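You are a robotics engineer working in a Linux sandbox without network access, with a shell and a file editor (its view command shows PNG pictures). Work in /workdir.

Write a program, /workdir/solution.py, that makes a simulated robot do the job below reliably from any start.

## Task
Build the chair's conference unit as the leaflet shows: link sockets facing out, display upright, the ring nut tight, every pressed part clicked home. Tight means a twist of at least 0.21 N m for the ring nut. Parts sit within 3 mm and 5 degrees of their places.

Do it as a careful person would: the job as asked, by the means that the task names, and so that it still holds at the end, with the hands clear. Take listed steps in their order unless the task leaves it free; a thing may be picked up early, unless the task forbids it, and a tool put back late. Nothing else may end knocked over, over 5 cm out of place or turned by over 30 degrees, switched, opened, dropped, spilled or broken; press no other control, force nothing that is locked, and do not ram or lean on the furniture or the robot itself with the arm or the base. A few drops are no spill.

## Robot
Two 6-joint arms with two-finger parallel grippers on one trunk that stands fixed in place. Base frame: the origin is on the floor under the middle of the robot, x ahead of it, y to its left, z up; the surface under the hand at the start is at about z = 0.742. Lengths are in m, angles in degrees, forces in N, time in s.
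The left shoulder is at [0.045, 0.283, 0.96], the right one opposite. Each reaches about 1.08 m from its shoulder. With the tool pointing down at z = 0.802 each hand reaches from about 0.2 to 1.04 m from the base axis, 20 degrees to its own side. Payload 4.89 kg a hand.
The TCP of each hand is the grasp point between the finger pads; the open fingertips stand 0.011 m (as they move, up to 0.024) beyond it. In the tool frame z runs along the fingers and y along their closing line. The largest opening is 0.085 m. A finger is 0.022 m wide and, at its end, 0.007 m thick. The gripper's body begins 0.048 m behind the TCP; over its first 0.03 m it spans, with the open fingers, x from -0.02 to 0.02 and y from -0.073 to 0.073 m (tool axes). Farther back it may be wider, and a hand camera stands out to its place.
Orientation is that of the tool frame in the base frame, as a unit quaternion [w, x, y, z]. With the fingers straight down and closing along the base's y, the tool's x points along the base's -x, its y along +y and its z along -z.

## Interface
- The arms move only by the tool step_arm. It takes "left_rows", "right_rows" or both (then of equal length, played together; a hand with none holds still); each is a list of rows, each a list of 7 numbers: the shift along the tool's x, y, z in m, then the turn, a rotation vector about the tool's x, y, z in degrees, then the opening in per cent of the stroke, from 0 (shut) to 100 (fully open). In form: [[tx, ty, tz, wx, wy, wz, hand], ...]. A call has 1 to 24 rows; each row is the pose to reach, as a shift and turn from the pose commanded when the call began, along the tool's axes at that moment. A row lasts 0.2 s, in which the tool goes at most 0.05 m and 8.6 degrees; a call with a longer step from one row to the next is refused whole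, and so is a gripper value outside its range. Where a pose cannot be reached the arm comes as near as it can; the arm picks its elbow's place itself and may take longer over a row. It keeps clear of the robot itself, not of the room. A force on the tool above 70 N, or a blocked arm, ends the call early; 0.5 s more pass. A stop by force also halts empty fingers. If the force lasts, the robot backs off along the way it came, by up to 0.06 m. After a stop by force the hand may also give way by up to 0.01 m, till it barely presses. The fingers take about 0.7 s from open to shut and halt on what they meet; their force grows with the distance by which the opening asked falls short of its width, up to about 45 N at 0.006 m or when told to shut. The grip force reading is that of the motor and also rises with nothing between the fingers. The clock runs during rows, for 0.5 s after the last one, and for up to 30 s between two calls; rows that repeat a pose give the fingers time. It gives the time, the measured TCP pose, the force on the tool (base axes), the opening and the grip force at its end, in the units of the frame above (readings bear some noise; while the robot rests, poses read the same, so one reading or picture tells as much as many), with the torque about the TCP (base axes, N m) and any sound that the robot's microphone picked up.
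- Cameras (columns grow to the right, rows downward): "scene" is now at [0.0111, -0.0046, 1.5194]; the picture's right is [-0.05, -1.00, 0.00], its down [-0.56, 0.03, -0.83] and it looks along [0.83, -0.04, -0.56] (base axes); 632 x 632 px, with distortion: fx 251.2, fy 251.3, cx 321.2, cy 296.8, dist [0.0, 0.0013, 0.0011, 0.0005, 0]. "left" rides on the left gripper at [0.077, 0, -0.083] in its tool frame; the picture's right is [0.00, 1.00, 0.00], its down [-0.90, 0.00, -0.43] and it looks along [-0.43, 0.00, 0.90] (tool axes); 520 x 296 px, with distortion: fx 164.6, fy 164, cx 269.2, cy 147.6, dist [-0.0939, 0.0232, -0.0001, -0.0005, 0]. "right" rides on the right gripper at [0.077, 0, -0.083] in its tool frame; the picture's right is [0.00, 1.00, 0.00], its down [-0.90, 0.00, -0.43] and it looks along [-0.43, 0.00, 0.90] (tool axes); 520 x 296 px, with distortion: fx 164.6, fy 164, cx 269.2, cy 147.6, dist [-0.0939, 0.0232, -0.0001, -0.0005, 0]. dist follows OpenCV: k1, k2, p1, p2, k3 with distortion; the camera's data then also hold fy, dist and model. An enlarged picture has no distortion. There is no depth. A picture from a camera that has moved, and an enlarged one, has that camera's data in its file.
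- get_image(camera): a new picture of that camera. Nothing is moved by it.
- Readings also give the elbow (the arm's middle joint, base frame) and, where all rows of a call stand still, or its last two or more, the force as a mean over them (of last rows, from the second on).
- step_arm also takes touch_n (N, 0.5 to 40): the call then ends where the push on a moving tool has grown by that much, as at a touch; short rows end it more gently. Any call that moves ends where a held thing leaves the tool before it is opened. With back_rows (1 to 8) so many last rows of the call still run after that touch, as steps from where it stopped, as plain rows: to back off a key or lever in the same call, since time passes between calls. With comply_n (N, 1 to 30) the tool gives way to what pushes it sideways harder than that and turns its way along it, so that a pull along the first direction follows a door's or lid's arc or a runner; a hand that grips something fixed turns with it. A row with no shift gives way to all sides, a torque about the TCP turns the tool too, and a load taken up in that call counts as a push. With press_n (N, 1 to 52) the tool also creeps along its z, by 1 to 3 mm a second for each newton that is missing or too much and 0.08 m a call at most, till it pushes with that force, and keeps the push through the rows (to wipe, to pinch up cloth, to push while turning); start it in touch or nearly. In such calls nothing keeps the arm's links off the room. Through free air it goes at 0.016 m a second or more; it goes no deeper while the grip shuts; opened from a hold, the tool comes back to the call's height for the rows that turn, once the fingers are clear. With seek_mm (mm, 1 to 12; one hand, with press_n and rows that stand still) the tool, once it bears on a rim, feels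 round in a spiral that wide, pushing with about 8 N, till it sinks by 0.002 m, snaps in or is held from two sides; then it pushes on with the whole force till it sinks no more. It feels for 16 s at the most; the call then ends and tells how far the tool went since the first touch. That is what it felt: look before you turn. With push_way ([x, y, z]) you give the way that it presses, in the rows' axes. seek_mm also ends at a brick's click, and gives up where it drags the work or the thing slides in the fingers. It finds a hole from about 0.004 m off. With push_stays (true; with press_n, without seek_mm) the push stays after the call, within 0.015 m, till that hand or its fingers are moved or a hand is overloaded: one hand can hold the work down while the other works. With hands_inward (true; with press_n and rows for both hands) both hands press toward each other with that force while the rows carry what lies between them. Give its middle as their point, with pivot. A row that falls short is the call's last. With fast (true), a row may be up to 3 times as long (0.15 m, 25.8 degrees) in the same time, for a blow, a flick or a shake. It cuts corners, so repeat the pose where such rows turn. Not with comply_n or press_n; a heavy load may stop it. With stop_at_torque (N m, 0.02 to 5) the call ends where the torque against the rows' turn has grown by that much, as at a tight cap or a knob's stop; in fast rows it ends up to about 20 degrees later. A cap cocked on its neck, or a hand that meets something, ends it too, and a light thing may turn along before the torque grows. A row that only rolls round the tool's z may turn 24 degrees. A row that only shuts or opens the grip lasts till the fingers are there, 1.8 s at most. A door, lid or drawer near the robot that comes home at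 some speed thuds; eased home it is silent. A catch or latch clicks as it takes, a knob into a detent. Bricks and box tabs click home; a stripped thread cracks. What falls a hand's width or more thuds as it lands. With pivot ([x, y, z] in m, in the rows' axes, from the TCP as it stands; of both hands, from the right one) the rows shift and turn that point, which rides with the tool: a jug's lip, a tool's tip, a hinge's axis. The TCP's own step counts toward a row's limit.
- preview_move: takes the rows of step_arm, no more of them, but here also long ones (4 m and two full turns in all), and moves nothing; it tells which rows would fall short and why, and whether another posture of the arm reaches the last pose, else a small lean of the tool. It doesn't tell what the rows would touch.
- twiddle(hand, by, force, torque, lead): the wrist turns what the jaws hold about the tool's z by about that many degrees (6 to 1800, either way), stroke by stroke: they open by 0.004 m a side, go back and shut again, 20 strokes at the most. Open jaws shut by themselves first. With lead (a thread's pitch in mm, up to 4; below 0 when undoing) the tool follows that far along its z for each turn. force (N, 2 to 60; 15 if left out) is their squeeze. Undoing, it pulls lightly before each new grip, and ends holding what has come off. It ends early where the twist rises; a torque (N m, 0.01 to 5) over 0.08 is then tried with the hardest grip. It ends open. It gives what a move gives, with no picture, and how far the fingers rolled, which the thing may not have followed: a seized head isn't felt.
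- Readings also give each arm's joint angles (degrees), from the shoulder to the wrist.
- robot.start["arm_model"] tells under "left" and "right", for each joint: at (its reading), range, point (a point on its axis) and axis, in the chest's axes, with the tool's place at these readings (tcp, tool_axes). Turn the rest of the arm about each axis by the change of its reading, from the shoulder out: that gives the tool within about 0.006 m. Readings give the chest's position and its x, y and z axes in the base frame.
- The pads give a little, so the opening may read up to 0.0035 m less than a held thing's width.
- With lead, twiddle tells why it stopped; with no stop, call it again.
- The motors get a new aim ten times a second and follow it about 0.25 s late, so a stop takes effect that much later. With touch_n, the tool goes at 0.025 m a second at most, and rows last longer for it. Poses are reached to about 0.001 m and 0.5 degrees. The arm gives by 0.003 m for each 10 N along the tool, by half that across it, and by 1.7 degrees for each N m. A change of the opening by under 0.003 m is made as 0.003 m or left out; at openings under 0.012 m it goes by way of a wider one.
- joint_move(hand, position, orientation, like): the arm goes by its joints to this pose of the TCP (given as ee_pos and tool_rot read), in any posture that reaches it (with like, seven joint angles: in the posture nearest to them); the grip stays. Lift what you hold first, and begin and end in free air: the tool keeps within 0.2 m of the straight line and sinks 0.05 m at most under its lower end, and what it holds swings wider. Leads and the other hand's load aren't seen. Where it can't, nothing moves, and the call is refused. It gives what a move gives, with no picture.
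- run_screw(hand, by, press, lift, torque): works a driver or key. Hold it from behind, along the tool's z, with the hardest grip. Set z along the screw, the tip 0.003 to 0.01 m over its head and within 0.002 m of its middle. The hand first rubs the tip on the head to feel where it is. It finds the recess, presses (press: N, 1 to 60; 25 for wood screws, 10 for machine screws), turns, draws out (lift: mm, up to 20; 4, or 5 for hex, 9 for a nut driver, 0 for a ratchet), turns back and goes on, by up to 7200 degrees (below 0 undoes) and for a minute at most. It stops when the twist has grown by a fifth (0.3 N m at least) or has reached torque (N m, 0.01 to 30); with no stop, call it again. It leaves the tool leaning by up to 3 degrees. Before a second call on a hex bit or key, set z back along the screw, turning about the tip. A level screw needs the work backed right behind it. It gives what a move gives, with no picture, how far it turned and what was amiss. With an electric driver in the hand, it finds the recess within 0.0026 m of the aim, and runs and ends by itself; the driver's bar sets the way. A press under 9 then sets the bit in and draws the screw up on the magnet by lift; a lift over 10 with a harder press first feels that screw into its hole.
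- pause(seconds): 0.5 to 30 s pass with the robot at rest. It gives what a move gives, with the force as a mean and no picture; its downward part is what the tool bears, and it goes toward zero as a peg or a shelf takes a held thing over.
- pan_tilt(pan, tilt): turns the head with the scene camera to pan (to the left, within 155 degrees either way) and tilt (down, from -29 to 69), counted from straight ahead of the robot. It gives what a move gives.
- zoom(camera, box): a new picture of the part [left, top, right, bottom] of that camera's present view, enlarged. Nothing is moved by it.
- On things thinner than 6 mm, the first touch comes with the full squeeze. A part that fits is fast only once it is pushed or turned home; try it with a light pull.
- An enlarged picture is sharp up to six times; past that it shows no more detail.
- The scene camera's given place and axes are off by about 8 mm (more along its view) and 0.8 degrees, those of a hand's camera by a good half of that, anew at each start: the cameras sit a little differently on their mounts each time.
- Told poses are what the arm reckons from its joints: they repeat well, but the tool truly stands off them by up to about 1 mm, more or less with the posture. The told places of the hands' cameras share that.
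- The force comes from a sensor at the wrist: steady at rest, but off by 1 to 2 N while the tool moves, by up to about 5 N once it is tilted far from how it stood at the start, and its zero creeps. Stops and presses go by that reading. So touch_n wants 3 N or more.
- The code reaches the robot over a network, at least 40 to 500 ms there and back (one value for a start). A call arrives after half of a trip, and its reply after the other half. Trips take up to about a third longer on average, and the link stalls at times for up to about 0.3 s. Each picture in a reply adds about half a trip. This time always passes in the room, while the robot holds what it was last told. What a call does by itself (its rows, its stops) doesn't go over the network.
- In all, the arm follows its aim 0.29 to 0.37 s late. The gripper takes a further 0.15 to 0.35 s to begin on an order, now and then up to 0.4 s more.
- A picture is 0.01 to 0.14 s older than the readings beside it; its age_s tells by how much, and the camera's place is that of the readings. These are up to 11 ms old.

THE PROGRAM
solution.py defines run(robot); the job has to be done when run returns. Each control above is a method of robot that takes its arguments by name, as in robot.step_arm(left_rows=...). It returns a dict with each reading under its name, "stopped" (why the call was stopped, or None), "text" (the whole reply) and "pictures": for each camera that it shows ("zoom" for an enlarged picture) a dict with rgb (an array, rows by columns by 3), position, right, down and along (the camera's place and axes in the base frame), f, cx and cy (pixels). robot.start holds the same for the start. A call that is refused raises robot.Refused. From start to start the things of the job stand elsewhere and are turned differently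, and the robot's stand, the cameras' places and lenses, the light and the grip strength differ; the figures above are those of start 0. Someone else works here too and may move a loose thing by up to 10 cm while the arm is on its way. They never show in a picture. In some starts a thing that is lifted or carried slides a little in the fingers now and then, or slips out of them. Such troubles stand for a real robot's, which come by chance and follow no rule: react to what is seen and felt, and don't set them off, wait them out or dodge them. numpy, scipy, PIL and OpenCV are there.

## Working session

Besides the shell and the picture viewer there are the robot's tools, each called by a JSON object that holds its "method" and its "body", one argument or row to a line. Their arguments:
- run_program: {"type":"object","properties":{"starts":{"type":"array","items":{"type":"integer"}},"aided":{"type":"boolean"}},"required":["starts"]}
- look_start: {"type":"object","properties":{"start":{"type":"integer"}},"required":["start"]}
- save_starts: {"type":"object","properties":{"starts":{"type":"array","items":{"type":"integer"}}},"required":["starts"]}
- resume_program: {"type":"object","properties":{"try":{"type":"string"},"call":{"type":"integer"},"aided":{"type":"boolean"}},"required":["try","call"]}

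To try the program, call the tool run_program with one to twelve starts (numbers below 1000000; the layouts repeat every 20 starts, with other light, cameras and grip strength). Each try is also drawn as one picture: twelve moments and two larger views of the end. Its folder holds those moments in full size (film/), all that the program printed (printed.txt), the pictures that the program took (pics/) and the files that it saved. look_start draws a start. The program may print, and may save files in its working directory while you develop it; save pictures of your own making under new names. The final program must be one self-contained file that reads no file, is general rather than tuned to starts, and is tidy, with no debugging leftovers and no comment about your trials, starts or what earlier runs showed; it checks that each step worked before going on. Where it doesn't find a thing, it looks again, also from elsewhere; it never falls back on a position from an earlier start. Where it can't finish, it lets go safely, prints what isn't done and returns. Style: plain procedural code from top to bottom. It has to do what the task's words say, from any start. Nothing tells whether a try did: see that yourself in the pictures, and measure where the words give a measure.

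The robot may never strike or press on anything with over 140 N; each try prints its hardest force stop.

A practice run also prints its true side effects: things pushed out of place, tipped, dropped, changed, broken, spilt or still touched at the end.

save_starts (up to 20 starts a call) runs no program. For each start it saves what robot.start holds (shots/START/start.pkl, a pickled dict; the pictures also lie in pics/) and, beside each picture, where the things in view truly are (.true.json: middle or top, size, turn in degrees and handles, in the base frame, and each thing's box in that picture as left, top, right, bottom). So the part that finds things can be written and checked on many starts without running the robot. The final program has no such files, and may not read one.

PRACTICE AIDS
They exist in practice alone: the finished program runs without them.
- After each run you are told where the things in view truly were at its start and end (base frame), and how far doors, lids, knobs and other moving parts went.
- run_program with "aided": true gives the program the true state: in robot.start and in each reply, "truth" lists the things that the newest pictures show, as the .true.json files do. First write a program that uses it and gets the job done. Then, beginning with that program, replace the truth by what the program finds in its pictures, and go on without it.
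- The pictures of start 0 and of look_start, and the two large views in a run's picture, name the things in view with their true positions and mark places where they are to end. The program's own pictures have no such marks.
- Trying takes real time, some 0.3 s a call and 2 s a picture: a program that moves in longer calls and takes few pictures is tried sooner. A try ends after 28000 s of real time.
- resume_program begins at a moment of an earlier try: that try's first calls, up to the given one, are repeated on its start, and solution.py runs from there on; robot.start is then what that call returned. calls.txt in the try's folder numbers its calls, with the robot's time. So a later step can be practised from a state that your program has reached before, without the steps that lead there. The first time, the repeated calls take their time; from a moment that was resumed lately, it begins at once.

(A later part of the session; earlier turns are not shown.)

```bash
cd /workdir && ls src dev && cat dev/mk.sh && cat dev/ed.py && wc -l src/* && cat src/i_hand.py
```

```text
dev:
base0.py
bias.py
check.py
clicks.py
crop.py
dbg.py
ds.py
e1.py
ed.py
ends.py
geo.py
held.py
ik_test.py
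lay.py
mk.sh
mont.py
mounts.pkl
off.py
plans20.pkl
plans30.pkl
r1.py
r2.py
reachall.py
rect.py
res.py
shellfit.pkl
show.py
stats.py
t1.py
t10.py
t11.py
t12.py
t13.py
t14.py
t15.py
t16.py
t17.py
t18.py
t19.py
t2.py
t20.py
t21.py
t22.py
t23.py
t24.py
t25.py
t26.py
t27.py
t28.py
t29.py
t3.py
t30.py
t31.py
t32.py
t33.py
t34.py
t4.py
t5.py
t6.py
t7.py
t8.py
t9.py
tr.sh
where.pkl
x1.py
x2.py
x3.py
x4.py
x5.py
x6.py
x_common.py
x_ops.py

src:
a_head.py
b_shapes.py
c_model.py
d_arm.py
e_eye.py
f_find.py
g_look.py
h_plan.py
h_seek.py
i_hand.py
j_main.py
#!/bin/bash
# mk.sh [extra files]: debug build;  mk.sh final: clean build
cd /workdir
if [ "$1" = final ]; then cat src/[a-z]_*.py | grep -v '#dbg$' > solution.py
else cat src/[a-z]_*.py dev/dbg.py "$@" > solution.py; fi
python3 -m py_compile solution.py && wc -l solution.py && (python3 -m pyflakes solution.py 2>/dev/null | head -20)
import glob
def sub(old, new, count=1):
    hits = [p for p in sorted(glob.glob('/workdir/src/*.py')) + ['/workdir/dev/dbg.py'] if old in open(p).read()]
    assert len(hits) == 1 and (count == 0 or open(hits[0]).read().count(old) == count), (hits, old)
    s = open(hits[0]).read().replace(old, new); open(hits[0], 'w').write(s)
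def func(name, new):
    hits = [p for p in sorted(glob.glob('/workdir/src/*.py')) if '\ndef %s(' % name in open(p).read()]
    assert len(hits) == 1, (name, hits)
    s = open(hits[0]).read(); a = s.index('\ndef %s(' % name) + 1; b = s.find('\n\n\n', a); b = len(s) if b < 0 else b + 3
    open(hits[0], 'w').write(s[:a] + (new.strip('\n') + ('\n\n\n' if s[b - 3:b] == '\n\n\n' else '\n') if new else '') + s[b:])
   80 src/a_head.py
  124 src/b_shapes.py
  134 src/c_model.py
  180 src/d_arm.py
  190 src/e_eye.py
  151 src/f_find.py
  184 src/g_look.py
  189 src/h_plan.py
  204 src/h_seek.py
  303 src/i_hand.py
   88 src/j_main.py
 1827 total
# ---------------------------------------------------------------- taking, setting and pressing

def look_closely(name, hand, grasp, pose):
    """The pose of a part on the table, as the hand sees it on its way there."""
    if name == "gooseneck":
        travel(hand, viewpoint(hand, carry(pose, [0, 0, 40]), heading_of(pose @ grasp), -15, 190))
    else:
        travel(hand, shift(*(20 * (pose @ grasp)[:2, 0]), 110 if name == "cover" else 75) @ pose @ grasp)
    view = snap(hand, carry(pose, hull_points(SHAPES[kind(name)])), 18)
    view["screens"].append((unit_solids(), state["where"]["shell"]))
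    seen, share = settle_on_table(name, pose, [view], 13, 0.8, np.arange(-6, 7, 1.5))
    log("seen", between(pose, seen), share, true_off(name, seen)); overlay(view, [(SHAPES[kind(name)], seen)], "take" + name)  #dbg
    if share < (0.42 if kind(name) in state["doubted"] else 0.66):
        raise Trouble(f"the {name} is not where it was seen")
    return seen


def take_up(name, way, to_seat):
    """Grips a loose part and lifts it."""
    hand, grasp, width, pose = way["hand"], way["grasp"], way["width"], way["start"]
    log("TAKE", name, hand, way["number"], round(180 - lean_of(pose @ grasp)), round(180 - lean_of(way["end"] @ grasp)), way["cost"])  #dbg
    state["tried"].append((name, hand, way["number"]))
    use(hand)
    rise(hand)
    room = clearance(hand, pose @ grasp, min(width + LEAST_PLAY, STROKE), obstacles(name))
    state["opening"][hand] = min(width + np.clip(1.4 * room + 1.5, LEAST_PLAY, FULL_PLAY), STROKE)
    closing = (pose @ grasp)[:3, 1]
    above = unit_vector(UP - closing[2] * closing)
    if fallen(name, pose) or perched(name, pose):
        travel(hand, shift(*(60 * above)) @ pose @ grasp)
    else:
        pose = look_closely(name, hand, grasp, grounded(name, pose))
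    state["where"][name] = pose
    arrive(hand, drawn_in(hand, shift(*(60 * above)) @ pose @ grasp), shift(*(28 * above)) @ pose @ grasp, pace=25)
    move(hand, pose @ grasp, pace=5, settle=2, touch_n=10)
    if np.abs(between(pose @ grasp, tool(hand))).max() > 2.5:
        state["aim"][hand] = tool(hand)
        raise Trouble(f"the {hand} arm fell short")
    for opening in [width - FOAM_SQUEEZE] * 2 if name == "foam" else [0]:
        grip(hand, opening)
    state["load"] = {"name": name, "hand": hand, "width": width, "held": np.linalg.inv(tool(hand)) @ pose}
    log("shut", gap(hand), state["last"][hand + "_grip_force"], between(pose @ grasp, tool(hand)))  #dbg
    if to_seat:
        measure_load()
    check_grip()
    rise(hand)
    check_grip()


def holds_something(hand):
    return gap(hand) > 3 and state["last"][hand + "_grip_force"] > 1


def check_grip():
    name, hand, width = (state["load"][key] for key in ("name", "hand", "width"))
    if not (holds_something(hand) and -3.6 - 3 * (name == "foam") < gap(hand) - width < 2):
        log("grip", gap(hand), state["last"][hand + "_grip_force"])  #dbg
        raise Trouble(f"the {name} is not rightly in the fingers")


def measure_load():
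    """Measures how the part sits in the fingers, but for its distance, which a picture tells poorly.

    A part that has slid since the picture before has to be put down and gripped anew.
    """
    check_grip()
    load = state["load"]
    name, hand = load["name"], load["hand"]
    solids = SHAPES[name][:2] if name == "gooseneck" else SHAPES[kind(name)]
    if name == "foam":
        solids = [dict(solid, shapes=solid["shapes"] * [1, 1, gap(hand) / 26, 1, gap(hand) / 26]) for solid in solids]
    before = tool(hand) @ load.get("seen", load["held"])
    view = snap(hand, carry(before, hull_points(solids)), 12)
    start = before if "seen" in load else sweep(solids, before, [view], (2.5, 2.5, 0), 0.5)
    pose, share = fit(solids, start, [view], [2, 2, 2, 1.5, 1.5, 0 if name in ROUND else 1], (10, 6, 4, 3, 2, 2))
    middle = carry(pose, middle_of(solids))
    ray = unit_vector(middle - eye(view)[:3, 3])
    slide = np.linalg.norm(np.cross(middle - carry(before, middle_of(solids)), ray))
    swing = abs(between(before, pose)[3:] @ before[:3, :3].T @ tool(hand)[:3, 1])
    log("in hand" if "seen" in load else "gripped", between(before, pose), share, "slide", slide, swing, true_off(name, tool(hand) @ load["held"])); overlay(view, [(solids, pose)], ("hand" if "seen" in load else "grip") + name)  #dbg
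    slid = "seen" in load and (slide > 1.3 or swing > 2.2 or share < load["share"] - 0.22)
    if share < 0.36 or slid and state["slides"].count(name) < 2:
        state["slides"].append(name)
        raise Trouble(f"the {name} has slid in the fingers")
    farther = (middle - carry(tool(hand) @ load["held"], middle_of(solids))) @ ray
    load.update(seen=np.linalg.inv(tool(hand)) @ pose, share=share, held=np.linalg.inv(tool(hand)) @ shift(*(-farther * ray)) @ pose)


def holding_at(pose):
    """The tool's pose that puts the held part at the given one."""
    return pose @ np.linalg.inv(state["load"]["held"])


def push(hand, goal, limit):
    """Lowers the tool to the goal in short steps, giving way to side forces, until a click or the limit in N.

    Gives the height that is left.
    """
    for _ in range(30):
        felt, off = force(hand) - state["tare"], (tool(hand) - goal)[:3, 3]
        log("  push", off, felt, (state["aim"][hand] - tool(hand))[:3, 3])  #dbg
        if state["clicked"] or felt[2] > limit or off[2] < -2.5:
            break
        sideways = 0.25 * felt[:2] if np.linalg.norm(felt) > 2.5 else np.clip(-0.3 * off[:2], -0.2, 0.2)
        move(hand, shift(*sideways, -np.clip(0.4 * (limit + 3 - felt[2]), 1, 4)) @ state["aim"][hand], settle=1)
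    return off[2]


def let_go():
    """Takes the load off the part, opens the fingers a little and draws them away."""
    load, hand = state["load"], state["load"]["hand"]
    state["load"] = None
    move(hand, tool(hand), pace=10)
    grip(hand, min(max(load["width"], gap(hand)) + LEAST_PLAY, STROKE))
    back_off(hand, load["name"])


def back_off(hand, name):
    here = state["aim"][hand]
    if name == "gooseneck":
        arrive(hand, here @ shift(z=-80), pace=20)
    else:
        arrive(hand, shift(z=25) @ here, drawn_in(hand, shift(z=60) @ here), pace=15)


def lay_down(pose):
    """Sets the held part on the table."""
    name, hand = state["load"]["name"], state["load"]["hand"]
    travel(hand, shift(z=70) @ holding_at(pose))
    arrive(hand, shift(z=30) @ holding_at(pose), pace=15)
    state["clicked"] = False
    push(hand, holding_at(pose), 3)
    state["where"][name] = pose
    let_go()


def head_offset(hand):
    """How far the microphone's head stands off its nominal place."""
    solids, nominal = SHAPES["gooseneck"][3:], seat_of("gooseneck")
    view = snap(hand, carry(nominal, hull_points(solids)), 12)
    pose, share = fit(solids, sweep(solids, nominal, [view], (6, 6, 0), 0.5), [view], [3, 3, 0.3, 0, 0, 0])
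    log("head", between(nominal, pose), share); overlay(view, [(solids, pose)], "head")  #dbg
    return (pose - nominal)[:3, 3] * (share > 0.4)


def insert(end):
    """Sets the held part into its seat, turned as in the given pose; where it bears on a rim, it tries all round."""
    name, hand = state["load"]["name"], state["load"]["hand"]
    touch, inside = DEPTHS[kind(name)]
    spin = np.linalg.inv(seat_of(name)) @ end
    off_wall = -2 * (kind(name) == "socket")
    for radius in (0.8, 1.6):
        travel(hand, holding_at(seat_of(name) @ shift(0, off_wall, max(touch + 20, 70 - SEATS[name][2])) @ spin))
        measure_load()
        measure_unit(hand, [(SHAPES[kind(name)], tool(hand) @ state["load"]["held"])])
        goal = holding_at(seat_of(name) @ spin)
        if name == "foam":
            goal = shift(*head_offset(hand)) @ goal
        arrive(hand, drawn_in(hand, shift(*(off_wall * end[:2, 1]), touch + 16) @ goal), pace=15)
        state["clicked"], height = False, touch + 1
        for offset in [0, *(radius * np.exp(1j * np.radians([0, 180, 60, 240, 120, 300])))]:
            spot = shift(offset.real, offset.imag) @ goal
            move(hand, shift(z=height + 1.5) @ spot, pace=5, settle=2, **({} if offset else {"touch_n": 12}))
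            height = push(hand, spot, 10)
            log("peck", offset, height, true_seat(name, hand))  #dbg
            if height < inside + 2 and name in PRESSED:
                height = push(hand, spot, 32)
            if height < inside or state["clicked"]:
                return
    raise Trouble(f"the {name} does not go into its seat")


def leave_in_seat():
    """Lets go of a part that has been set in. Unless it has clicked it is looked at, and held again where it sits wrongly."""
    load = state["load"]
    name, hand, seated = load["name"], load["hand"], tool(load["hand"])
    if name in PRESSED and not state["clicked"]:
        move(hand, seated, pace=10, settle=2)
        if name != "foam" and not sits_right(hand, name):
            raise Trouble(f"the {name} does not sit right")
    let_go()
    if name not in PRESSED:
        measure_unit(hand, [(SHAPES[kind(name)], seat_of(name))])
        if not sits_right(hand, name):
            move(hand, shift(z=25) @ seated, seated, pace=5, settle=2, touch_n=10)
            grip(hand, 0)
            state["load"] = load
            raise Trouble(f"the {name} does not sit right")


def best_hold(name):
    """The hand, and the tool's pose, that best hold a part in its seat."""
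    ends = holds_at_seat(name)
    if not ends:
        raise Trouble(f"no hand reaches the seat of the {name}")
    way = best_way(usual_grasps(name), ends, ends)
    return way["hand"], way["end"] @ way["grasp"]


def press_home(name):
    """Presses a part that stands in its seat until it clicks: with the shut fingertips, the plug by its cone."""
    if state["clicked"]:
        return
    hand, grasp = best_hold(name)
    grasp = np.linalg.inv(seat_of(name)) @ grasp
    use(hand)
    rise(hand)
    if name == "gooseneck":
        state["opening"][hand] = 40
        travel(hand, seat_of(name) @ shift(z=30) @ grasp @ shift(z=-80))
        measure_unit(hand)
        goal = seat_of(name) @ shift(z=30) @ grasp
        arrive(hand, goal, pace=15)
        grip(hand, 0)
        push(hand, shift(z=-10) @ goal, 55)
        move(hand, tool(hand), pace=10)
        grip(hand, 40)
    else:
        grasp[:3, 3] = 0, 0, SHAPES[name][-1]["z"][-1]
        grasp = grasp @ shift(-11 * (lean_of(grasp) < 178), 0, -tip_length(0))
        state["opening"][hand] = 0
        travel(hand, seat_of(name) @ shift(z=DEPTHS[name][0] + 24) @ grasp)
        measure_unit(hand)
        goal = seat_of(name) @ grasp
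        arrive(hand, shift(z=DEPTHS[name][0] + 3) @ goal, pace=15)
        push(hand, goal, 55)
    back_off(hand, name)
    if not state["clicked"]:
        raise Trouble(f"the {name} did not click home")


# ---------------------------------------------------------------- the ring nut

def nut_stroke():
    """The hand, its grasp, and the angles between which it can swing round the nut clockwise."""
    axis, spins = seat_of("nut") @ shift(z=0.5), np.arange(150, -151, -10)
    points, options = obstacles(None), []
    for hand in HANDS:
        for pitch in range(0, 41, 5):
            grasp = grasp_pose("nut", 0, pitch)
            poses = [axis @ turn(z=spin) @ grasp for spin in spins]
            marks = "".join("+" if strain(hand, pose) < 2.5 and clearance(hand, pose, 40, points) > 2 else " " for pose in poses)
            longest = max(marks.split(), key=len, default="")
            usable = spins[marks.find(longest):][:len(longest)][max(0, len(longest) - 13) // 2:][:13]
            if len(usable) > 4:
                options.append((len(usable) - pitch / 5 + 2 * (hand == state["hand"]), hand, grasp, usable[0], usable[-1]))
    if not options:
        raise Trouble("no hand can turn the nut")
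    return max(options, key=lambda option: option[0])[1:]


def nut_torque(hand):
    """The torque on the tool about the nut's axis."""
    lever = (tool(hand) - seat_of("nut"))[:3, 3] / 1000
    return state["last"][hand + "_wrist_torque"][2] + np.cross(lever, force(hand))[2]


def tighten():
    """Runs the nut down with a light grip, stroke by stroke, then draws it tight in small steps with a firm one."""
    hand, grasp, first, last = nut_stroke()
    log("NUT", hand, first, last, 180 - lean_of(grasp))  #dbg

    def swung(spins, height):
        return [seat_of("nut") @ turn(z=spin) @ shift(z=height) @ grasp for spin in spins]

    use(hand)
    rise(hand)
    state["opening"][hand] = 40
    travel(hand, *swung([(first + last) / 2], 40))
    measure_unit(hand)
    move(hand, *swung(np.linspace((first + last) / 2, first, 9), 25))
    move(hand, *swung([first], 0), pace=5, settle=2, touch_n=10)
    run_down, snug = 0, False
    while run_down < 2200:
        zero = nut_torque(hand)
        if snug:
            grip(hand, 0)
            if abs(gap(hand) - 29) > 3.6:
                raise Trouble("the nut is not rightly in the fingers")
            torques = [0]
            for spin in np.arange(first - 2.5, first - 40.1, -2.5):
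                if max(torques) < 0.33 and (len(torques) < 8 or max(torques) > 0.12):
                    move(hand, *swung([spin], 0), settle=2)
                    torques.append(nut_torque(hand) - zero)
            log("firm", np.array(torques), gap(hand))  #dbg
            run_down, snug = run_down + 40, False
        else:
            grip(hand, 27)
            spins = np.arange(first - 7.5, last - 0.1, -7.5)
            snug = play(hand, swung([*spins, spins[-1]], 0), stop_at_torque=0.14)["stopped"] or run_down > 1400
            run_down, torques = run_down + first - last, [0]
            log("stroke", run_down, nut_torque(hand) - zero, force(hand) - state["tare"], gap(hand), state["last"][hand + "_grip_force"], true_nut(hand))  #dbg
        move(hand, tool(hand))
        grip(hand, 40)
        if max(torques) > 0.27:
            back_off(hand, "nut")
            return
        now = yaw_of(np.linalg.inv(seat_of("nut")) @ tool(hand) @ np.linalg.inv(grasp))
        arrive(hand, *swung(np.linspace(now, first, int((first - now) / 7.5) + 2)[1:], 0))
    back_off(hand, "nut")
    raise Trouble("the nut does not get tight")
```

```bash
cd /workdir && cat src/j_main.py
```

```text
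# ---------------------------------------------------------------- the job

TRIES = 7


def build_in(name):
    """Takes a part from wherever it lies to its seat."""
    if name not in state["where"] or kind(name) in state["doubted"]:
        seek(name)
    for _ in range(8):
        if near_seat(name, state["where"][name]):
            break
        way, to_seat = next_way(name)
        take_up(name, way, to_seat)
        if to_seat:
            insert(way["end"])
            leave_in_seat()
            break
        lay_down(way["end"])
        if fallen(name, way["start"]) or perched(name, way["start"]):
            seek(name)
    else:
        raise Trouble(f"the {name} cannot be set upright")
    del state["where"][name]
    state["built"].append(name)


def free_hand():
    """After a step has gone wrong: puts back what the hand still holds, and takes the hand up."""
    hand, load = state["hand"], state["load"]
    call("pause", seconds=1.5)
    state["aim"][hand] = tool(hand)
    if load and holds_something(hand) and (tool(hand) @ load["held"])[2, 3] > state["where"][load["name"]][2, 3] + 5:
        lay_down(state["where"][load["name"]])
    elif load and holds_something(hand):
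        let_go()
    elif holds_something(hand):
        grip(hand, min(gap(hand) + FULL_PLAY, STROKE))
    state["load"] = None
    rise(hand)


def persist(step, *arguments):
    """Runs a step; where it goes wrong, frees the hand, looks at the table anew and runs it again."""
    for tries in range(TRIES):
        try:
            if tries:
                free_hand()
            if tries and step is not get_bearings:
                look_again()
            return step(*arguments)
        except (Trouble, state["robot"].Refused) as trouble:
            reason = str(trouble)
            state["doubted"].update(map(kind, arguments))
            print("Trouble:", reason[:100]); log("TROUBLE", reason); photo()  #dbg
    raise Trouble(reason)


def run(robot):
    start = robot.start
    state.update(robot=robot, last=dict(start), lens=start["pictures"], table=742.0, heights={}, where={}, built=[],
                 tried=[], slides=[], doubted=set(), hand="left", load=None, clicked=False, opening=dict.fromkeys(HANDS, STROKE),
                 shoulder={hand: 1000 * np.add(start["chest position"], start["arm_model"][hand]["point"][0]) for hand in HANDS})
    state["aim"] = {hand: tool(hand) for hand in HANDS}
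    to_do = list(SEATS)
    try:
        call("pan_tilt", pan=5, tilt=41)
        persist(get_bearings)
        for name in SEATS:
            persist(remember_unit)
            state["clicked"] = False
            persist(build_in, name)
            if name in PRESSED:
                persist(press_home, name)
            if name == "nut":
                persist(tighten)
            to_do.remove(name)
            dump()  #dbg
        print("The conference unit is built.")
    except Trouble as trouble:
        print(f"Stopped, because {trouble}. Not done: {', '.join(to_do)}.")
    try:
        free_hand()
        for hand in HANDS:
            park(hand)
    except (Trouble, robot.Refused) as trouble:
        print(f"The hands could not be taken clear: {trouble}.")
    final_report()  #dbg
```

```bash
cd /workdir && cat src/a_head.py src/d_arm.py
```

```text
"""Builds the chair's conference unit in the order of its leaflet.

Lengths are in mm, angles in degrees, poses are 4 x 4 matrices in the base frame.
A part's own frame has its origin under its middle, x to the unit's right, y to its rear, z up.
"""
from contextlib import suppress

import cv2
import numpy as np
from scipy.optimize import least_squares
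from scipy.spatial.transform import Rotation

HANDS = ("left", "right")
UP = np.array([0.0, 0.0, 1.0])
# What is known so far: "last" readings, each hand's "aim", "where" the things are, what is "built", the "load" in hand.
state = {}


class Trouble(Exception):
    """A step did not work out."""


# ---------------------------------------------------------------- poses

def shift(x=0.0, y=0.0, z=0.0):
    pose = np.eye(4)
    pose[:3, 3] = x, y, z
    return pose


def turn(x=0.0, y=0.0, z=0.0):
    pose = np.eye(4)
    pose[:3, :3] = Rotation.from_rotvec([x, y, z], degrees=True).as_matrix()
    return pose


def twist(six):
    return shift(*six[:3]) @ turn(*six[3:])


def between(a, b):
    """Shift and turn that lead from pose a to pose b, along a's axes."""
    step = np.linalg.inv(a) @ b
    return np.r_[step[:3, 3], Rotation.from_matrix(step[:3, :3]).as_rotvec(degrees=True)]


def carry(pose, points):
    return np.asarray(points, float) @ pose[:3, :3].T + pose[:3, 3]


def local(pose, points):
    return (np.asarray(points, float) - pose[:3, 3]) @ pose[:3, :3]


def unit_vector(vector):
    return vector / np.linalg.norm(vector)


def yaw_of(pose):
    return np.degrees(np.arctan2(pose[1, 0], pose[0, 0]))


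def heading_of(pose):
    """The way that a tool faces, whatever its pitch."""
    return np.degrees(np.arctan2(-pose[0, 1], pose[1, 1]))


def lean_of(pose):
    return np.degrees(np.arccos(np.clip(pose[2, 2], -1, 1)))


def upright(x, y, yaw):
    return shift(x, y, state["table"]) @ turn(z=yaw)


def pointing(heading, pitch):
    """Tool axes with the fingers down, swung by pitch toward the heading; the camera is behind."""
    return turn(z=heading) @ turn(y=180 - pitch)


# ---------------------------------------------------------------- the arms

STROKE = 85.0
CAMERA = np.array([[0, -0.9025, -0.4307, 77], [1, 0, 0, 0], [0, -0.4307, 0.9025, -83], [0, 0, 0, 1]])
ARM_SPAN = 808.0


def call(control, **arguments):
    reply = getattr(state["robot"], control)(**arguments)
    state["last"].update(reply)
    sounds = " ".join(line for line in reply["text"].splitlines() if line.startswith("heard"))
    state["clicked"] |= "snap" in sounds or "click" in sounds
    if sounds or reply["stopped"]: log("!", sounds, reply["stopped"])  #dbg
    return reply


def tool(hand):
    w, x, y, z = state["last"][hand + "_tool_rot"]
    pose = shift(*(1000 * np.array(state["last"][hand + "_ee_pos"])))
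    pose[:3, :3] = Rotation.from_quat([x, y, z, w]).as_matrix()
    return pose


def gap(hand):
    return 1000 * state["last"][hand + "_gripper_width"]


def force(hand):
    return np.array(state["last"][hand + "_ft_force"])


def tip_length(opening):
    """How far the fingertips stand beyond the TCP: they swing forward as they close."""
    return np.sqrt(57.5 ** 2 - (opening / 2 - 5.6) ** 2) - 33.1


def wrist_joints(hand, pose):
    """The places of the three wrist joints, from the tool back, with the tool at that pose."""
    side = 1 if hand == "left" else -1
    wrist = carry(pose, [0, 0, -242])
    x, y, _ = wrist - state["shoulder"][hand]
    azimuth = np.arctan2(y, x) + side * np.arcsin(min(1, 134 / np.hypot(x, y)))
    leftward = np.array([-np.sin(azimuth), np.cos(azimuth), 0])
    bend = wrist - 100 * unit_vector(np.cross(pose[:3, 2], leftward))
    return wrist, bend, bend + 134 * side * leftward


def posture(hand, pose):
    """Distance from shoulder to wrist, and the last joint's angle, with the tool at that pose."""
    wrist, bend, forearm_end = wrist_joints(hand, pose)
    x, y, _ = (wrist - bend) @ pose[:3, :3]
    return np.linalg.norm(forearm_end - state["shoulder"][hand]), np.degrees(np.arctan2(y, -x))


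def strain(hand, pose):
    """How awkward a pose is for the arm; infinite where it is out of reach."""
    span, roll = posture(hand, pose)
    if not 330 < span < ARM_SPAN or abs(roll) > 135:
        return np.inf
    return max(0, span - 765) / 15 + (roll / 70) ** 2


def drawn_in(hand, pose):
    """The pose, shifted toward the shoulder until the arm reaches it."""
    inward = np.r_[(state["shoulder"][hand] - pose[:3, 3])[:2], 0]
    while posture(hand, pose)[0] > ARM_SPAN:
        pose = shift(*(3 * unit_vector(inward))) @ pose
    return pose


def within_reach(points):
    return np.min([np.linalg.norm(points - state["shoulder"][hand], axis=-1) for hand in HANDS], axis=0) < 1130


def azimuth_to(hand, point):
    way = point[:2] - state["shoulder"][hand][:2]
    return np.degrees(np.arctan2(way[1], way[0]))


def play(hand, poses, **options):
    """Runs one row for each pose, and keeps track of the pose that is commanded."""
    percent = float(np.clip(100 * state["opening"][hand] / STROKE, 0, 100))
    steps = [between(state["aim"][hand], pose) / [1000, 1000, 1000, 1, 1, 1] for pose in poses]
    reply = call("step_arm", **{hand + "_rows": [step.tolist() + [percent] for step in steps]}, **options)
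    state["aim"][hand] = tool(hand) if reply["stopped"] else poses[-1]
    return reply


def move(hand, *goals, pace=45.0, settle=0, **options):
    """Takes the tool through the goals in straight lines, pace mm a row."""
    path, here = [], state["aim"][hand]
    for goal in goals:
        step = between(here, goal)
        count = int(max(1, np.ceil(np.linalg.norm(step[:3]) / pace), np.ceil(np.linalg.norm(step[3:]) / 8)))
        path += [here @ twist(step * (k + 1) / count) for k in range(count)]
        here = goal
    path += [here] * settle
    for first in range(0, len(path), 24):
        stopped = play(hand, path[first:first + 24], **options)["stopped"]
        if stopped:
            raise Trouble(f"the {hand} arm was stopped: {stopped}")


def arrive(hand, *goals, pace=45.0):
    """A move that ends at rest in free air, where the force reading is zeroed."""
    move(hand, *goals, pace=pace, settle=3)
    error = between(state["aim"][hand], tool(hand))
    if np.abs(error).max() > 2:
        log("off aim", error)  #dbg
        state["aim"][hand] = tool(hand)
        move(hand, goals[-1], settle=3)
        error = between(state["aim"][hand], tool(hand))
    if np.abs(error).max() > 3:
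        state["aim"][hand] = tool(hand)
        raise Trouble(f"the {hand} arm fell short")
    state["aim"][hand] = state["aim"][hand] @ twist(0.3 * error)
    state["tare"] = force(hand)


def raised(hand, pose):
    """The pose, lifted to where the hand and its load pass over everything on the mat."""
    level = state["table"] + (365 if "gooseneck" in state["built"] else 108)
    return drawn_in(hand, shift(z=max(0, level - pose[2, 3])) @ pose)


def rise(hand):
    here = state["aim"][hand]
    lift = (raised(hand, here) - here)[2, 3]
    if lift > 3:
        move(hand, shift(z=min(lift / 2, 25)) @ here, raised(hand, here), pace=25)


def travel(hand, goal):
    """Goes up, across by way of a point between that is nearer to the robot, and down to the goal."""
    rise(hand)
    here, there = state["aim"][hand], raised(hand, goal)
    (x0, y0, z0), (x1, y1, z1) = here[:3, 3], there[:3, 3]
    headings = []
    for pose in (here, there):
        ahead = azimuth_to(hand, pose[:3, 3])
        headings.append(ahead + (heading_of(pose) - ahead + 180) % 360 - 180)
    start, end = turn(z=-headings[0]) @ here, turn(z=-headings[1]) @ there
    halfway = turn(z=np.mean(headings)) @ start @ twist(between(start, end) / 2)
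    halfway[:3, 3] = (x0 + x1) / 2 - 0.1 * abs(y1 - y0), (y0 + y1) / 2, max(z0, z1)
    arrive(hand, drawn_in(hand, halfway), there, there, drawn_in(hand, goal))


def park(hand):
    """Takes an arm out to its side, clear of the other one and of the head's view."""
    side = 1 if hand == "left" else -1
    place = shift(380, side * 640, 1030) @ pointing(side * 30, 0)
    if np.linalg.norm(between(place, state["aim"][hand])) > 10:
        travel(hand, place)


def use(hand):
    park("left" if hand == "right" else "right")
    state["hand"], state["table"] = hand, state["heights"].get(hand, state["table"])


def grip(hand, opening):
    """Drives the fingers to an opening, and again where a stop has halted them on the way."""
    state["opening"][hand] = opening
    for _ in range(3):
        if not play(hand, [state["aim"][hand]] * 2)["stopped"]:
            break


def gripper_solids(opening):
    """Fingers, linkage, body and camera as slabs in the tool's frame."""
    tip, inner = tip_length(opening), opening / 2
    solids = [slab(-110, -48, box(0, 0, 76, 76, 30)), slab(-101, -65, box(77, 0, 40, 32))]
    for side in (-1, 1):
        solids += [slab(tip - 38, tip, box(0, side * (inner + 4), 22.5, 8)),
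                   slab(tip - 45, tip - 18, box(0, side * (inner + 8), 28, 14)),
                   slab(tip - 100, tip - 38, box(0, side * (inner + 12), 40, 24)),
                   slab(tip - 100, tip - 44, box(0, side * (inner + 28), 28, 18))]
    return solids
```

```bash
cd /workdir && cat src/h_plan.py src/h_seek.py
```

```text
# ---------------------------------------------------------------- choosing hand and grasp

# Where a part is held: x, y, the fingertips' height, and its width for each way that the hand may face.
GRASPS = {
    "driver": (0, 0, 12, {0: 45}),
    "ballast": (0, 0, 7.5, {0: 48, 90: 26}),
    "socket": (0, 0, 7.5, {0: 22, 180: 22}),
    "board": (0, 21, 12.6, {0: 28, 180: 28}),
    "display": (0, 0, 3, {0: 76, 90: 42, -90: 42}),
    "cover": (-17.5, 14, 7, {0: 36.5, 180: 36.5}),
    "grille": (0, 0, 5.5, {0: 54.5}),
    "nut": (0, 0, 1.5, {0: 29.5}),
    "knob": (0, 0, 2, {0: 20}),
    "red key": (0, 0, 1.5, {0: 44, 90: 18}),
    "blue key": (0, 0, 1.5, {0: 24, 90: 18}),
    "orange key": (0, 0, 1.5, {0: 17}),
    "yellow key": (0, 0, 1.5, {0: 17}),
    "green key": (0, 0, 1.5, {0: 17}),
    "gooseneck": (0, 0, 18, {0: 20.3}),
    "foam": (0, 0, 12, {0: 26}),
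}
# How much wider than a part the fingers open: at the least, and where there is room.
LEAST_PLAY, FULL_PLAY = 5, 12
# The foam is squeezed only by this much, so that its bore stays open.
FOAM_SQUEEZE = 4


def grasp_pose(name, facing, pitch):
    """The tool's pose in a part's frame; a leaning hand is set so that its pads still cover the part's middle."""
    x, y, low, widths = GRASPS[kind(name)]
    sine, cosine = np.sin(np.radians(pitch)), np.cos(np.radians(pitch))
    ahead = {"socket": -1.5, "cover": np.interp(pitch, [10, 20, 40], [0, 6, 9.5]),
             "gooseneck": 9.5 - 11 * abs(cosine)}.get(kind(name), 11 * sine)
    return (shift(x, y) @ turn(z=facing) @ shift(0, ahead, low + 11 * sine) @ pointing(90, pitch)
            @ shift(z=-tip_length(widths[facing])))


def usual_grasps(name):
    """The ways to hold a part that stands as it should: the tool's pose in its frame, its width there, and a price."""
    return [(grasp_pose(name, facing, pitch), width, (pitch / 20) ** 2 + 2 * (facing != 0))
            for facing, width in GRASPS[kind(name)][3].items()
            for pitch in (range(40, 61, 5) if name == "gooseneck" else range(0, 46, 5))]


def odd_grasps(name, start, end):
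    """More ways to hold a part, across its middle, that keep the fingertips off the table at both of its poses."""
    if name == "gooseneck":
        return [(grasp_pose(name, 0, pitch), GRASPS[name][3][0], 9) for pitch in range(70, 131, 10)]
    points, found = hull_points(SHAPES[kind(name)]), []
    for side in (turn(), turn(z=180), turn(z=90), turn(z=-90), turn(y=90), turn(y=-90)) if tumbles(name) else ():
        along = points @ side[:3, 0]
        width = np.ptp(along)
        middle = (points[along < along.min() + 0.6].mean(axis=0) + points[along > along.max() - 0.6].mean(axis=0)) / 2
        corners = [(x, y, 0) for x in (-11, 11) for y in (-width / 2 - 8, width / 2 + 8)]
        for pitch in range(0, 360, 5):
            axes = shift(*middle) @ side @ pointing(90, pitch)
            leans, deepest = np.array([180 - lean_of(pose @ axes) for pose in (start, end)]), 8
            if leans.max() > 62 or max(abs((pose @ axes)[2, 1]) for pose in (start, end)) > 0.5:
                continue
            for depth, aside in [(depth, aside) for depth in range(8, -2, -1) for aside in (0, 2, -2, 4, -4, 6, -6)]:
                tips = axes @ shift(aside, 0, depth)
                lowest = min(carry(pose @ tips, corners)[:, 2].min() for pose in (start, end))
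                if depth <= min(deepest, 10 - abs(aside)) and lowest > state["table"] + 1.4:
                    found.append((tips @ shift(z=-tip_length(width)), width, 0.5 * (8 - depth) + ((leans / 45) ** 2).sum()))
                    deepest = depth - 3 if perched(name, start) else -np.inf
    return found


def cloud(solids):
    """Points all over the solids' skins."""
    found = []
    for solid in solids:
        axes = [np.linspace(low, high, int(np.clip((high - low) / 3, 3, 30))) for low, high in solid["bounds"].T]
        points = np.vstack([np.stack(np.meshgrid(*axes), axis=-1).reshape(-1, 3)]
                           + [rim(piece["z"][-1], piece["shapes"][-1])[:, :3] for piece in (solid, *solid["holes"])])
        found.append(points[np.abs(depth_in(solid, points) - 3.4) < 3.6])
    return np.vstack(found)


def obstacles(but):
    return np.vstack([carry(pose, cloud(solids)) for solids, pose in scenery(but)])


def clearance(hand, pose, opening, points):
    """How far hand and wrist stay from the points, and all of them but the fingertips from the table."""
    solids = [slab(-300, -110, disc(0, 0, 110))] + gripper_solids(opening)
    near = local(pose, points)
    near = near[(np.abs(near - [20, 0, -135]) < [90, 100, 170]).all(axis=1)]
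    room = [-depth_in(solid, near).max(initial=-10) for solid in solids]
    joints = np.array([*wrist_joints(hand, pose), state["shoulder"][hand]])
    tall = points[points[:, 2] > joints[:, 2].min() - 75]
    for a, b in zip(joints, joints[1:]):
        share = np.clip((tall - a) @ (b - a) / ((b - a) @ (b - a)), 0, 1)
        room.append(np.linalg.norm(tall - a - share[:, None] * (b - a), axis=1).min(initial=75) - 65)
    return min(*room, carry(pose, hull_points(solids[:3]))[:, 2].min() - state["table"] - 5)


def alike(name, pose):
    """The poses in which a part looks the same."""
    spins = (0,) if abs(pose[2, 2]) < 0.7 else range(0, 360, 15) if name in ANY_WAY else (0, 180) if name in TWO_WAY else (0,)
    return [pose @ turn(z=spin) for spin in spins]


def holds(name, grasps, poses, wanted=6.0):
    """For each hand and grasp that can hold the part at one of the poses: a cost, and the best pose. wanted is room in mm."""
    points, found = obstacles(name), {}
    for hand in HANDS:
        for number, (grasp, width, price) in enumerate(grasps):
            price += (hand != state["hand"]) + 2 * state["tried"].count((name, hand, number))
            costs, best = [price + strain(hand, shift(z=32) @ pose @ grasp) for pose in poses], np.inf
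            for i in np.argsort(costs)[:40]:
                if costs[i] >= best:
                    break
                room = clearance(hand, poses[i] @ grasp, min(width + LEAST_PLAY, STROKE), points)
                cost = costs[i] + 1.5 * max(0, wanted - room) ** 2 / wanted
                if room > 0.3 and cost < best:
                    best, found[hand, number] = cost, (cost, poses[i])
    return found


def holds_at_seat(name):
    """The cover is let go a little above its seat, since one finger reaches through its window."""
    return holds(name, usual_grasps(name), alike(name, seat_of(name) @ shift(z=3.5 * (name == "cover"))), 2.5)


def best_way(grasps, starts, ends):
    """The cheapest hold that serves at both ends, with the part's two poses; else None."""
    ways = [{"hand": hand, "number": number, "grasp": grasps[number][0], "width": grasps[number][1],
             "cost": cost + ends[hand, number][0], "start": pose, "end": ends[hand, number][1]}
            for (hand, number), (cost, pose) in starts.items() if (hand, number) in ends]
    return min(ways, key=lambda way: way["cost"], default=None)


def free_spots(name, pose):
    """Poses of a part on bare mat, tilted like the given one, at places that both arms reach most easily."""
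    solids, view = SHAPES[kind(name)], state["overview"]
    radius = np.linalg.norm(hull_points(solids) - middle_of(solids), axis=1).max() + 30
    patch = np.vstack([rim(0, disc(0, 0, 2 * r))[:, :3] for r in np.arange(5, radius, 8)])
    bare = [np.array([x, y]) for x in range(480, 900, 15) for y in range(-360, 600, 15)
            if pixel_values(coloured(view, "mat"), project(view, carry(upright(x, y, 0), patch))).mean() > 0.985]
    places = []
    for place in sorted(bare, key=lambda place: max(np.linalg.norm(state["shoulder"][hand][:2] - place) for hand in HANDS)):
        if len(places) < 10 and all(np.linalg.norm(place - other) > 70 for other in places):
            places.append(place)
    yaws = (0,) if name in ROUND and not fallen(name, pose) else range(0, 360, 30)
    return [laid_at(name, turn(z=yaw) @ pose, place) for place in places for yaw in yaws]


def righted(name, pose):
    """The pose in which a fallen part is let go so that it tips onto its foot, or from its head onto its side."""
    if lean_of(pose) > 135:
        axis, angle = unit_vector(-pose[:3, 0] * [1, 1, 0]), 90
    else:
        axis, angle = unit_vector(np.cross(pose[:3, 2], UP)), lean_of(pose)
    points = carry(turn(*(angle * axis)) @ pose, hull_points(SHAPES[kind(name)]))
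    steady = np.degrees(np.arctan2(np.ptp(points @ np.cross(UP, axis)), np.ptp(points[:, 2])))
    return grounded(name, turn(*(max(angle - 0.4 * steady, 0) * axis)) @ pose)


def next_way(name):
    """The part's next step, and whether it ends in the seat.

    A fallen part is turned up on the mat. If it lies on another thing, or no one grasp serves for the step, it goes
    to a free spot first.
    """
    pose = state["where"][name]
    flat = levelled(name, pose)
    if fallen(name, flat):
        goal = righted(name, flat)
        grasps, level_grasps = odd_grasps(name, flat, goal), []
        ends = holds(name, grasps, free_spots(name, goal))
    else:
        grasps, level_grasps = usual_grasps(name), usual_grasps(name)
        ends = holds_at_seat(name)
    way = not perched(name, pose) and best_way(grasps, holds(name, grasps, alike(name, pose)), ends)
    if way:
        return way, not fallen(name, flat)
    level_grasps += odd_grasps(name, pose, flat)
    starts, detours = holds(name, level_grasps, alike(name, pose)), []
    for spot in free_spots(name, flat) if starts and ends else ():
        onward = len(detours) < 12 and best_way(grasps, holds(name, grasps, alike(name, spot)), ends)
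        way = onward and best_way(level_grasps, starts, holds(name, level_grasps, alike(name, spot)))
        if way:
            detours.append(dict(way, cost=way["cost"] + 2 * onward["cost"]))
    if not detours:
        raise Trouble(f"no hand can take the {name} to its seat")
    return min(detours, key=lambda way: way["cost"]), False


# ---------------------------------------------------------------- seeking a part that is lost or has fallen

def nearer_hand(place):
    return min(HANDS, key=lambda hand: np.linalg.norm(place - state["shoulder"][hand]) + 60 * (hand != state["hand"]))


def look_from(hand, pose, place, margin):
    """A picture of a place, taken with the open hand at that pose; None where there is no room for the hand."""
    if clearance(hand, pose, STROKE, obstacles(None)) < 8:
        return None
    use(hand)
    rise(hand)
    state["opening"][hand] = STROKE
    travel(hand, pose)
    return snap(hand, place[None], margin)


def hide_known_edges(view, but):
    """Marks the edges of the known things in a picture, so that they are not taken for those of another."""
    view["screens"], lines = scenery(but), []
    for solids, pose in scenery(but):
        alone = dict(view, screens=[])
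        pose, _ = fit(solids, pose, [alone], [2, 2, 0.5, 0.1, 0.1, 2])
        points, tangents = visible_edges(solids, pose, alone)
        half = np.clip(np.ptp(hull_points(solids), axis=0).max() / 60, 1.5, 3.5)
        lines += list(project(view, carry(pose, np.stack([points - half * tangents, points + half * tangents], axis=1))))
    cv2.polylines(view["open"], [np.rint(line).astype(np.int32) for line in lines], False, 0, 4)


def look_round(name, place):
    """Pictures of a place from three sides, in which to seek a part. Close to the leaflet, its print is left out."""
    hand, size, leaflet, views = nearer_hand(place), size_of(name), state["where"].get("leaflet"), []
    for heading in azimuth_to(hand, place) + np.array([-75, 0, 75, 38, -38]):
        view = len(views) < 3 and look_from(hand, viewpoint(hand, place, heading, 20, 150 + size / 2), place, size / 2 + 25)
        if view:
            views.append(view)
    [overlay(v, [], "ins%d%s" % (k, name)) for k, v in enumerate(views)]; log("ROUND", name, place, size)  #dbg
    for view in views:
        if leaflet is not None and local(leaflet, place)[1] > -70:
            hide(view, carry(leaflet @ shift(y=-8), hull_points(SHAPES["leaflet"])))
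        hide_known_edges(view, name)
    return views


def cells(points):
    return tuple(np.clip(np.rint(points[..., k] / 4).astype(int) + 400, 0, 799) for k in (0, 1))


def relief(but):
    """The height of the table and of the known things, cell by cell."""
    points, heights = obstacles(but), np.full((800, 800), state["table"], np.float32)
    np.maximum.at(heights, cells(points), points[:, 2])
    return cv2.morphologyEx(heights, cv2.MORPH_CLOSE, np.ones((3, 3)))


def rated(solids, pose, views, heights):
    """How many edges in the pictures a pose explains, the pose, and the share of its edges that are found."""
    skin = carry(pose, cloud(solids))
    floating = (skin[:, 2] - heights[cells(skin)]).min() > 6
    sunk = np.mean(skin[:, 2] < cv2.erode(heights, np.ones((3, 3)))[cells(skin)] - 4) > 0.15
    if floating or sunk or skin[:, 2].min() < state["table"] - 3:
        return -999, pose, 0.0
    count = sum(len(visible_edges(solids, pose, view)[0]) for view in views)
    share = np.mean([fit(solids, pose, [view], [0.6, 0.6, 0.3, 0.2, 0.2, 0.3])[1] for view in views]) * min(1, count / 60)
    return (share - 0.5) * count, pose, share


def lies_on_table(name, place, views):
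    """The best pose of a part near a place for each way that it can lie on the table."""
    spacing = np.clip(200 / size_of(name), 3, 10)
    for rest in [flip @ rest for rest in [resting(name)] + tumbles(name) for flip in (turn(), turn(z=180))]:
        pose, _ = settle_on_table(name, laid_at(name, rest, place), views, 16, 2, np.arange(0, 180, spacing))
        pose, _ = settle_on_table(name, pose, views, 3, 0.7, spacing * np.arange(-1, 1.1, 0.25))
        yield fit(SHAPES[kind(name)], pose, views, [2, 2, 0.3, 0.5, 0.5, 3], (4, 3, 2, 2))[0]


def dropped(name, pose, views, heights):
    """Lets a part's model down on the known things at a grid of places round its pose; gives the best match with the pictures."""
    solids, size = SHAPES[kind(name)], size_of(name)
    step = min(1.5 + size / 16, 9)
    grid, skin = lattice((10 + 0.3 * size, 10 + 0.3 * size, 0), step), cloud(solids)
    skin = carry(pose, skin[::len(skin) // 200 + 1]) + grid[:, None]
    grid[:, 2] = np.percentile(heights[cells(skin)] - skin[..., 2], 97, axis=1)
    middle = grid[len(grid) // 2]
    return best_shift(solids, shift(*middle) @ pose, views, grid - middle, step)


def lies_on_things(name, place, views, heights):
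    """The best poses of a part that lies on or against the known things near a place, tilted in any way."""
    solids, size = SHAPES[kind(name)], size_of(name)
    tilts = [turn()] + [turn(*(k * min(18, 2600 / size) * axis)) for axis in np.eye(2) for k in (-2, -1, 1, 2)]
    for rest in [turn(z=quarter) @ rest for rest in [resting(name)] + tumbles(name) for quarter in range(0, 360, 90)]:
        _, pose = best_of(dropped(name, laid_at(name, turn(z=yaw) @ tilt @ rest, place), views, heights)
                          for yaw in np.arange(0, 90, min(15, 1500 / size)) for tilt in tilts)
        for angle in (10, 7, 4, 2) if size < 150 else (5, 3, 2, 1):
            step = 0.6 + angle * size / 200
            for axis in np.eye(3)[::-1]:
                _, pose = best_of(best_shift(solids, spun(solids, pose, k * angle * axis), views, step * lattice((2, 2, 2), 1), step)
                                  for k in (-1, 0, 1))
        for reaches in ((6, 4, 3), (3, 2, 2)):
            pose, _ = fit(solids, pose, views, [3, 3, 3, 8, 8, 8], reaches)
        if name in ANY_WAY:
            pose = pose @ turn(z=np.degrees(np.arctan2(-pose[2, 0], pose[2, 1])) + 180 * (name == "gooseneck"))
        yield pose


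def lie_of(name, place, views):
    """The pose that explains most edges in close pictures of a part near a place, and the share of its edges that are found."""
    solids, heights = SHAPES[kind(name)], relief(name)
    options = [rated(solids, pose, views, heights) for pose in lies_on_table(name, place, views)]
    if best_of(options)[2] < 0.7 and np.linalg.norm((obstacles(name) - place)[:, :2], axis=1).min() < size_of(name):
        tilted = [rated(solids, pose, views, heights) for pose in lies_on_things(name, place, views, heights)]
        options += [(0.8 * merit, pose, share) for merit, pose, share in tilted if share > 0.6]
    log("lies", [(round(lean_of(pose)), round(pose[2, 3]), round(float(share), 2), round(merit)) for merit, pose, share in sorted(options, key=lambda o: -o[0])[:4]])  #dbg
    return best_of(options)[1:]


def inspect(name, place):
    """Looks at a place from three sides; if the part lies there, whichever way up, notes its pose and says so."""
    views = look_round(name, place)
    if not views:
        return False
    pose, share = lie_of(name, place, views)
    log("INSPECT", name, place, carry(pose, middle_of(SHAPES[kind(name)])), lean_of(pose), share, [(t["centre"], t.get("tilt")) for t in trues(name)]); overlay(views[0], [(SHAPES[kind(name)], pose)], "lie" + name)  #dbg
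    if share > 0.5:
        state["where"][name] = pose
    return share > 0.5


def unlike_mat(view):
    """The open pixels within the mat's outline that do not show the mat."""
    return cv2.erode(mat_area(view), np.ones((15, 15))) & cv2.erode(view["open"], np.ones((7, 7))) & (1 - coloured(view, "mat"))


def changed(view, before):
    """The open pixels that do not show what an earlier picture from the same pose did."""
    low, high = (spread(before, np.ones((5, 5))) for spread in (cv2.erode, cv2.dilate))
    differs = ((view["smooth"] < 0.9 * low - 5) | (view["smooth"] > 1.1 * high + 5)).any(axis=2) * view["open"]
    return cv2.morphologyEx(cv2.morphologyEx(differs, cv2.MORPH_OPEN, np.ones((2, 2))), cv2.MORPH_CLOSE, np.ones((11, 11)))


def strays(view, name, marked):
    """Places where patches of the marked pixels have about the part's size and colours, likeliest first."""
    count, labels, sizes, centres = cv2.connectedComponentsWithStats(cv2.morphologyEx(marked, cv2.MORPH_OPEN, np.ones((3, 3))))
    matching = np.max([coloured(view, colour) for colour, _, _ in LOOKS[kind(name)]], axis=0)
    girth = np.prod(np.ptp(hull_points(SHAPES[kind(name)]), axis=0)) ** (1 / 3)
    heights, depths, found = relief(name), np.arange(100, 1600, 2), []
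    for k in range(1, count):
        ray = carry(eye(view), depths[:, None] * np.r_[(centres[k] - view["centre"]) / view["f"], 1])
        hit = np.argmax(ray[:, 2] < heights[cells(ray)] + 10)
        ratio = np.sqrt(sizes[k, cv2.CC_STAT_AREA]) * depths[hit] / view["f"] / girth
        found.append(((0.3 + matching[labels == k].mean()) * min(ratio, 1 / ratio) ** 2 * (hit > 0), ray[hit]))
    log("strays", sorted([(round(float(score), 2), place.round().tolist()) for score, place in found if score > 0.05])[::-1][:6])  #dbg
    return [place for score, place in sorted(found, key=lambda entry: -entry[0]) if score > 0.12 and within_reach(place)][:3]


def unit_from_above(hand):
    middle = carry(state["where"]["shell"], [0, -10, 20])
    distance = 470 if "gooseneck" in state["built"] else 230
    return look_from(hand, viewpoint(hand, middle, yaw_of(state["where"]["shell"]) + 90, -6, distance), middle, 115)


def remember_unit():
    """Keeps a picture of the unit, against which a part that falls on it will stand out."""
    state["portrait"] = unit_from_above(state["hand"])
    if state["portrait"]: overlay(state["portrait"], [], "before")  #dbg


def strays_on_unit(name):
    view = state["portrait"] and unit_from_above(state["portrait"]["camera"])
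    if view: overlay(view, [], "after" + name)  #dbg
    return strays(view, name, changed(view, state["portrait"]["smooth"])) if view else []


def strays_near(name, place, height):
    """Places where a hand sees something like the part, from that high over a point of the table."""
    hand = nearer_hand(place)
    view = look_from(hand, viewpoint(hand, place, azimuth_to(hand, place), 0, height), place, 0.7 * height)
    if view is None:
        return []
    hide_known(view, name)
    return strays(view, name, unlike_mat(view))


def likely_places(name):
    """Where a part may lie: at its last place, on the unit, where the head sees something new, and all over the mat."""
    middle, view, unit = middle_of(SHAPES[kind(name)]), state["overview"], state["where"]["shell"][:3, 3]
    if name in state["where"]:
        place = carry(state["where"].pop(name), middle)
        yield place
        yield from strays_near(name, place, 220)
    yield from strays_on_unit(name)
    yield from strays(view, name, view["new"])
    yield from (place for place in strays(view, name, unlike_mat(view)) if np.linalg.norm(place - unit) < 540)
    for offset in [(x, y, 0) for x in (60, -200) for y in (0, -300, 300)]:
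        yield from strays_near(name, unit + offset, 300)
    yield carry(seat_of(name), middle)


def seek(name):
    if not any(inspect(name, place) for place in likely_places(name)):
        raise Trouble(f"the {name} was not found")
```

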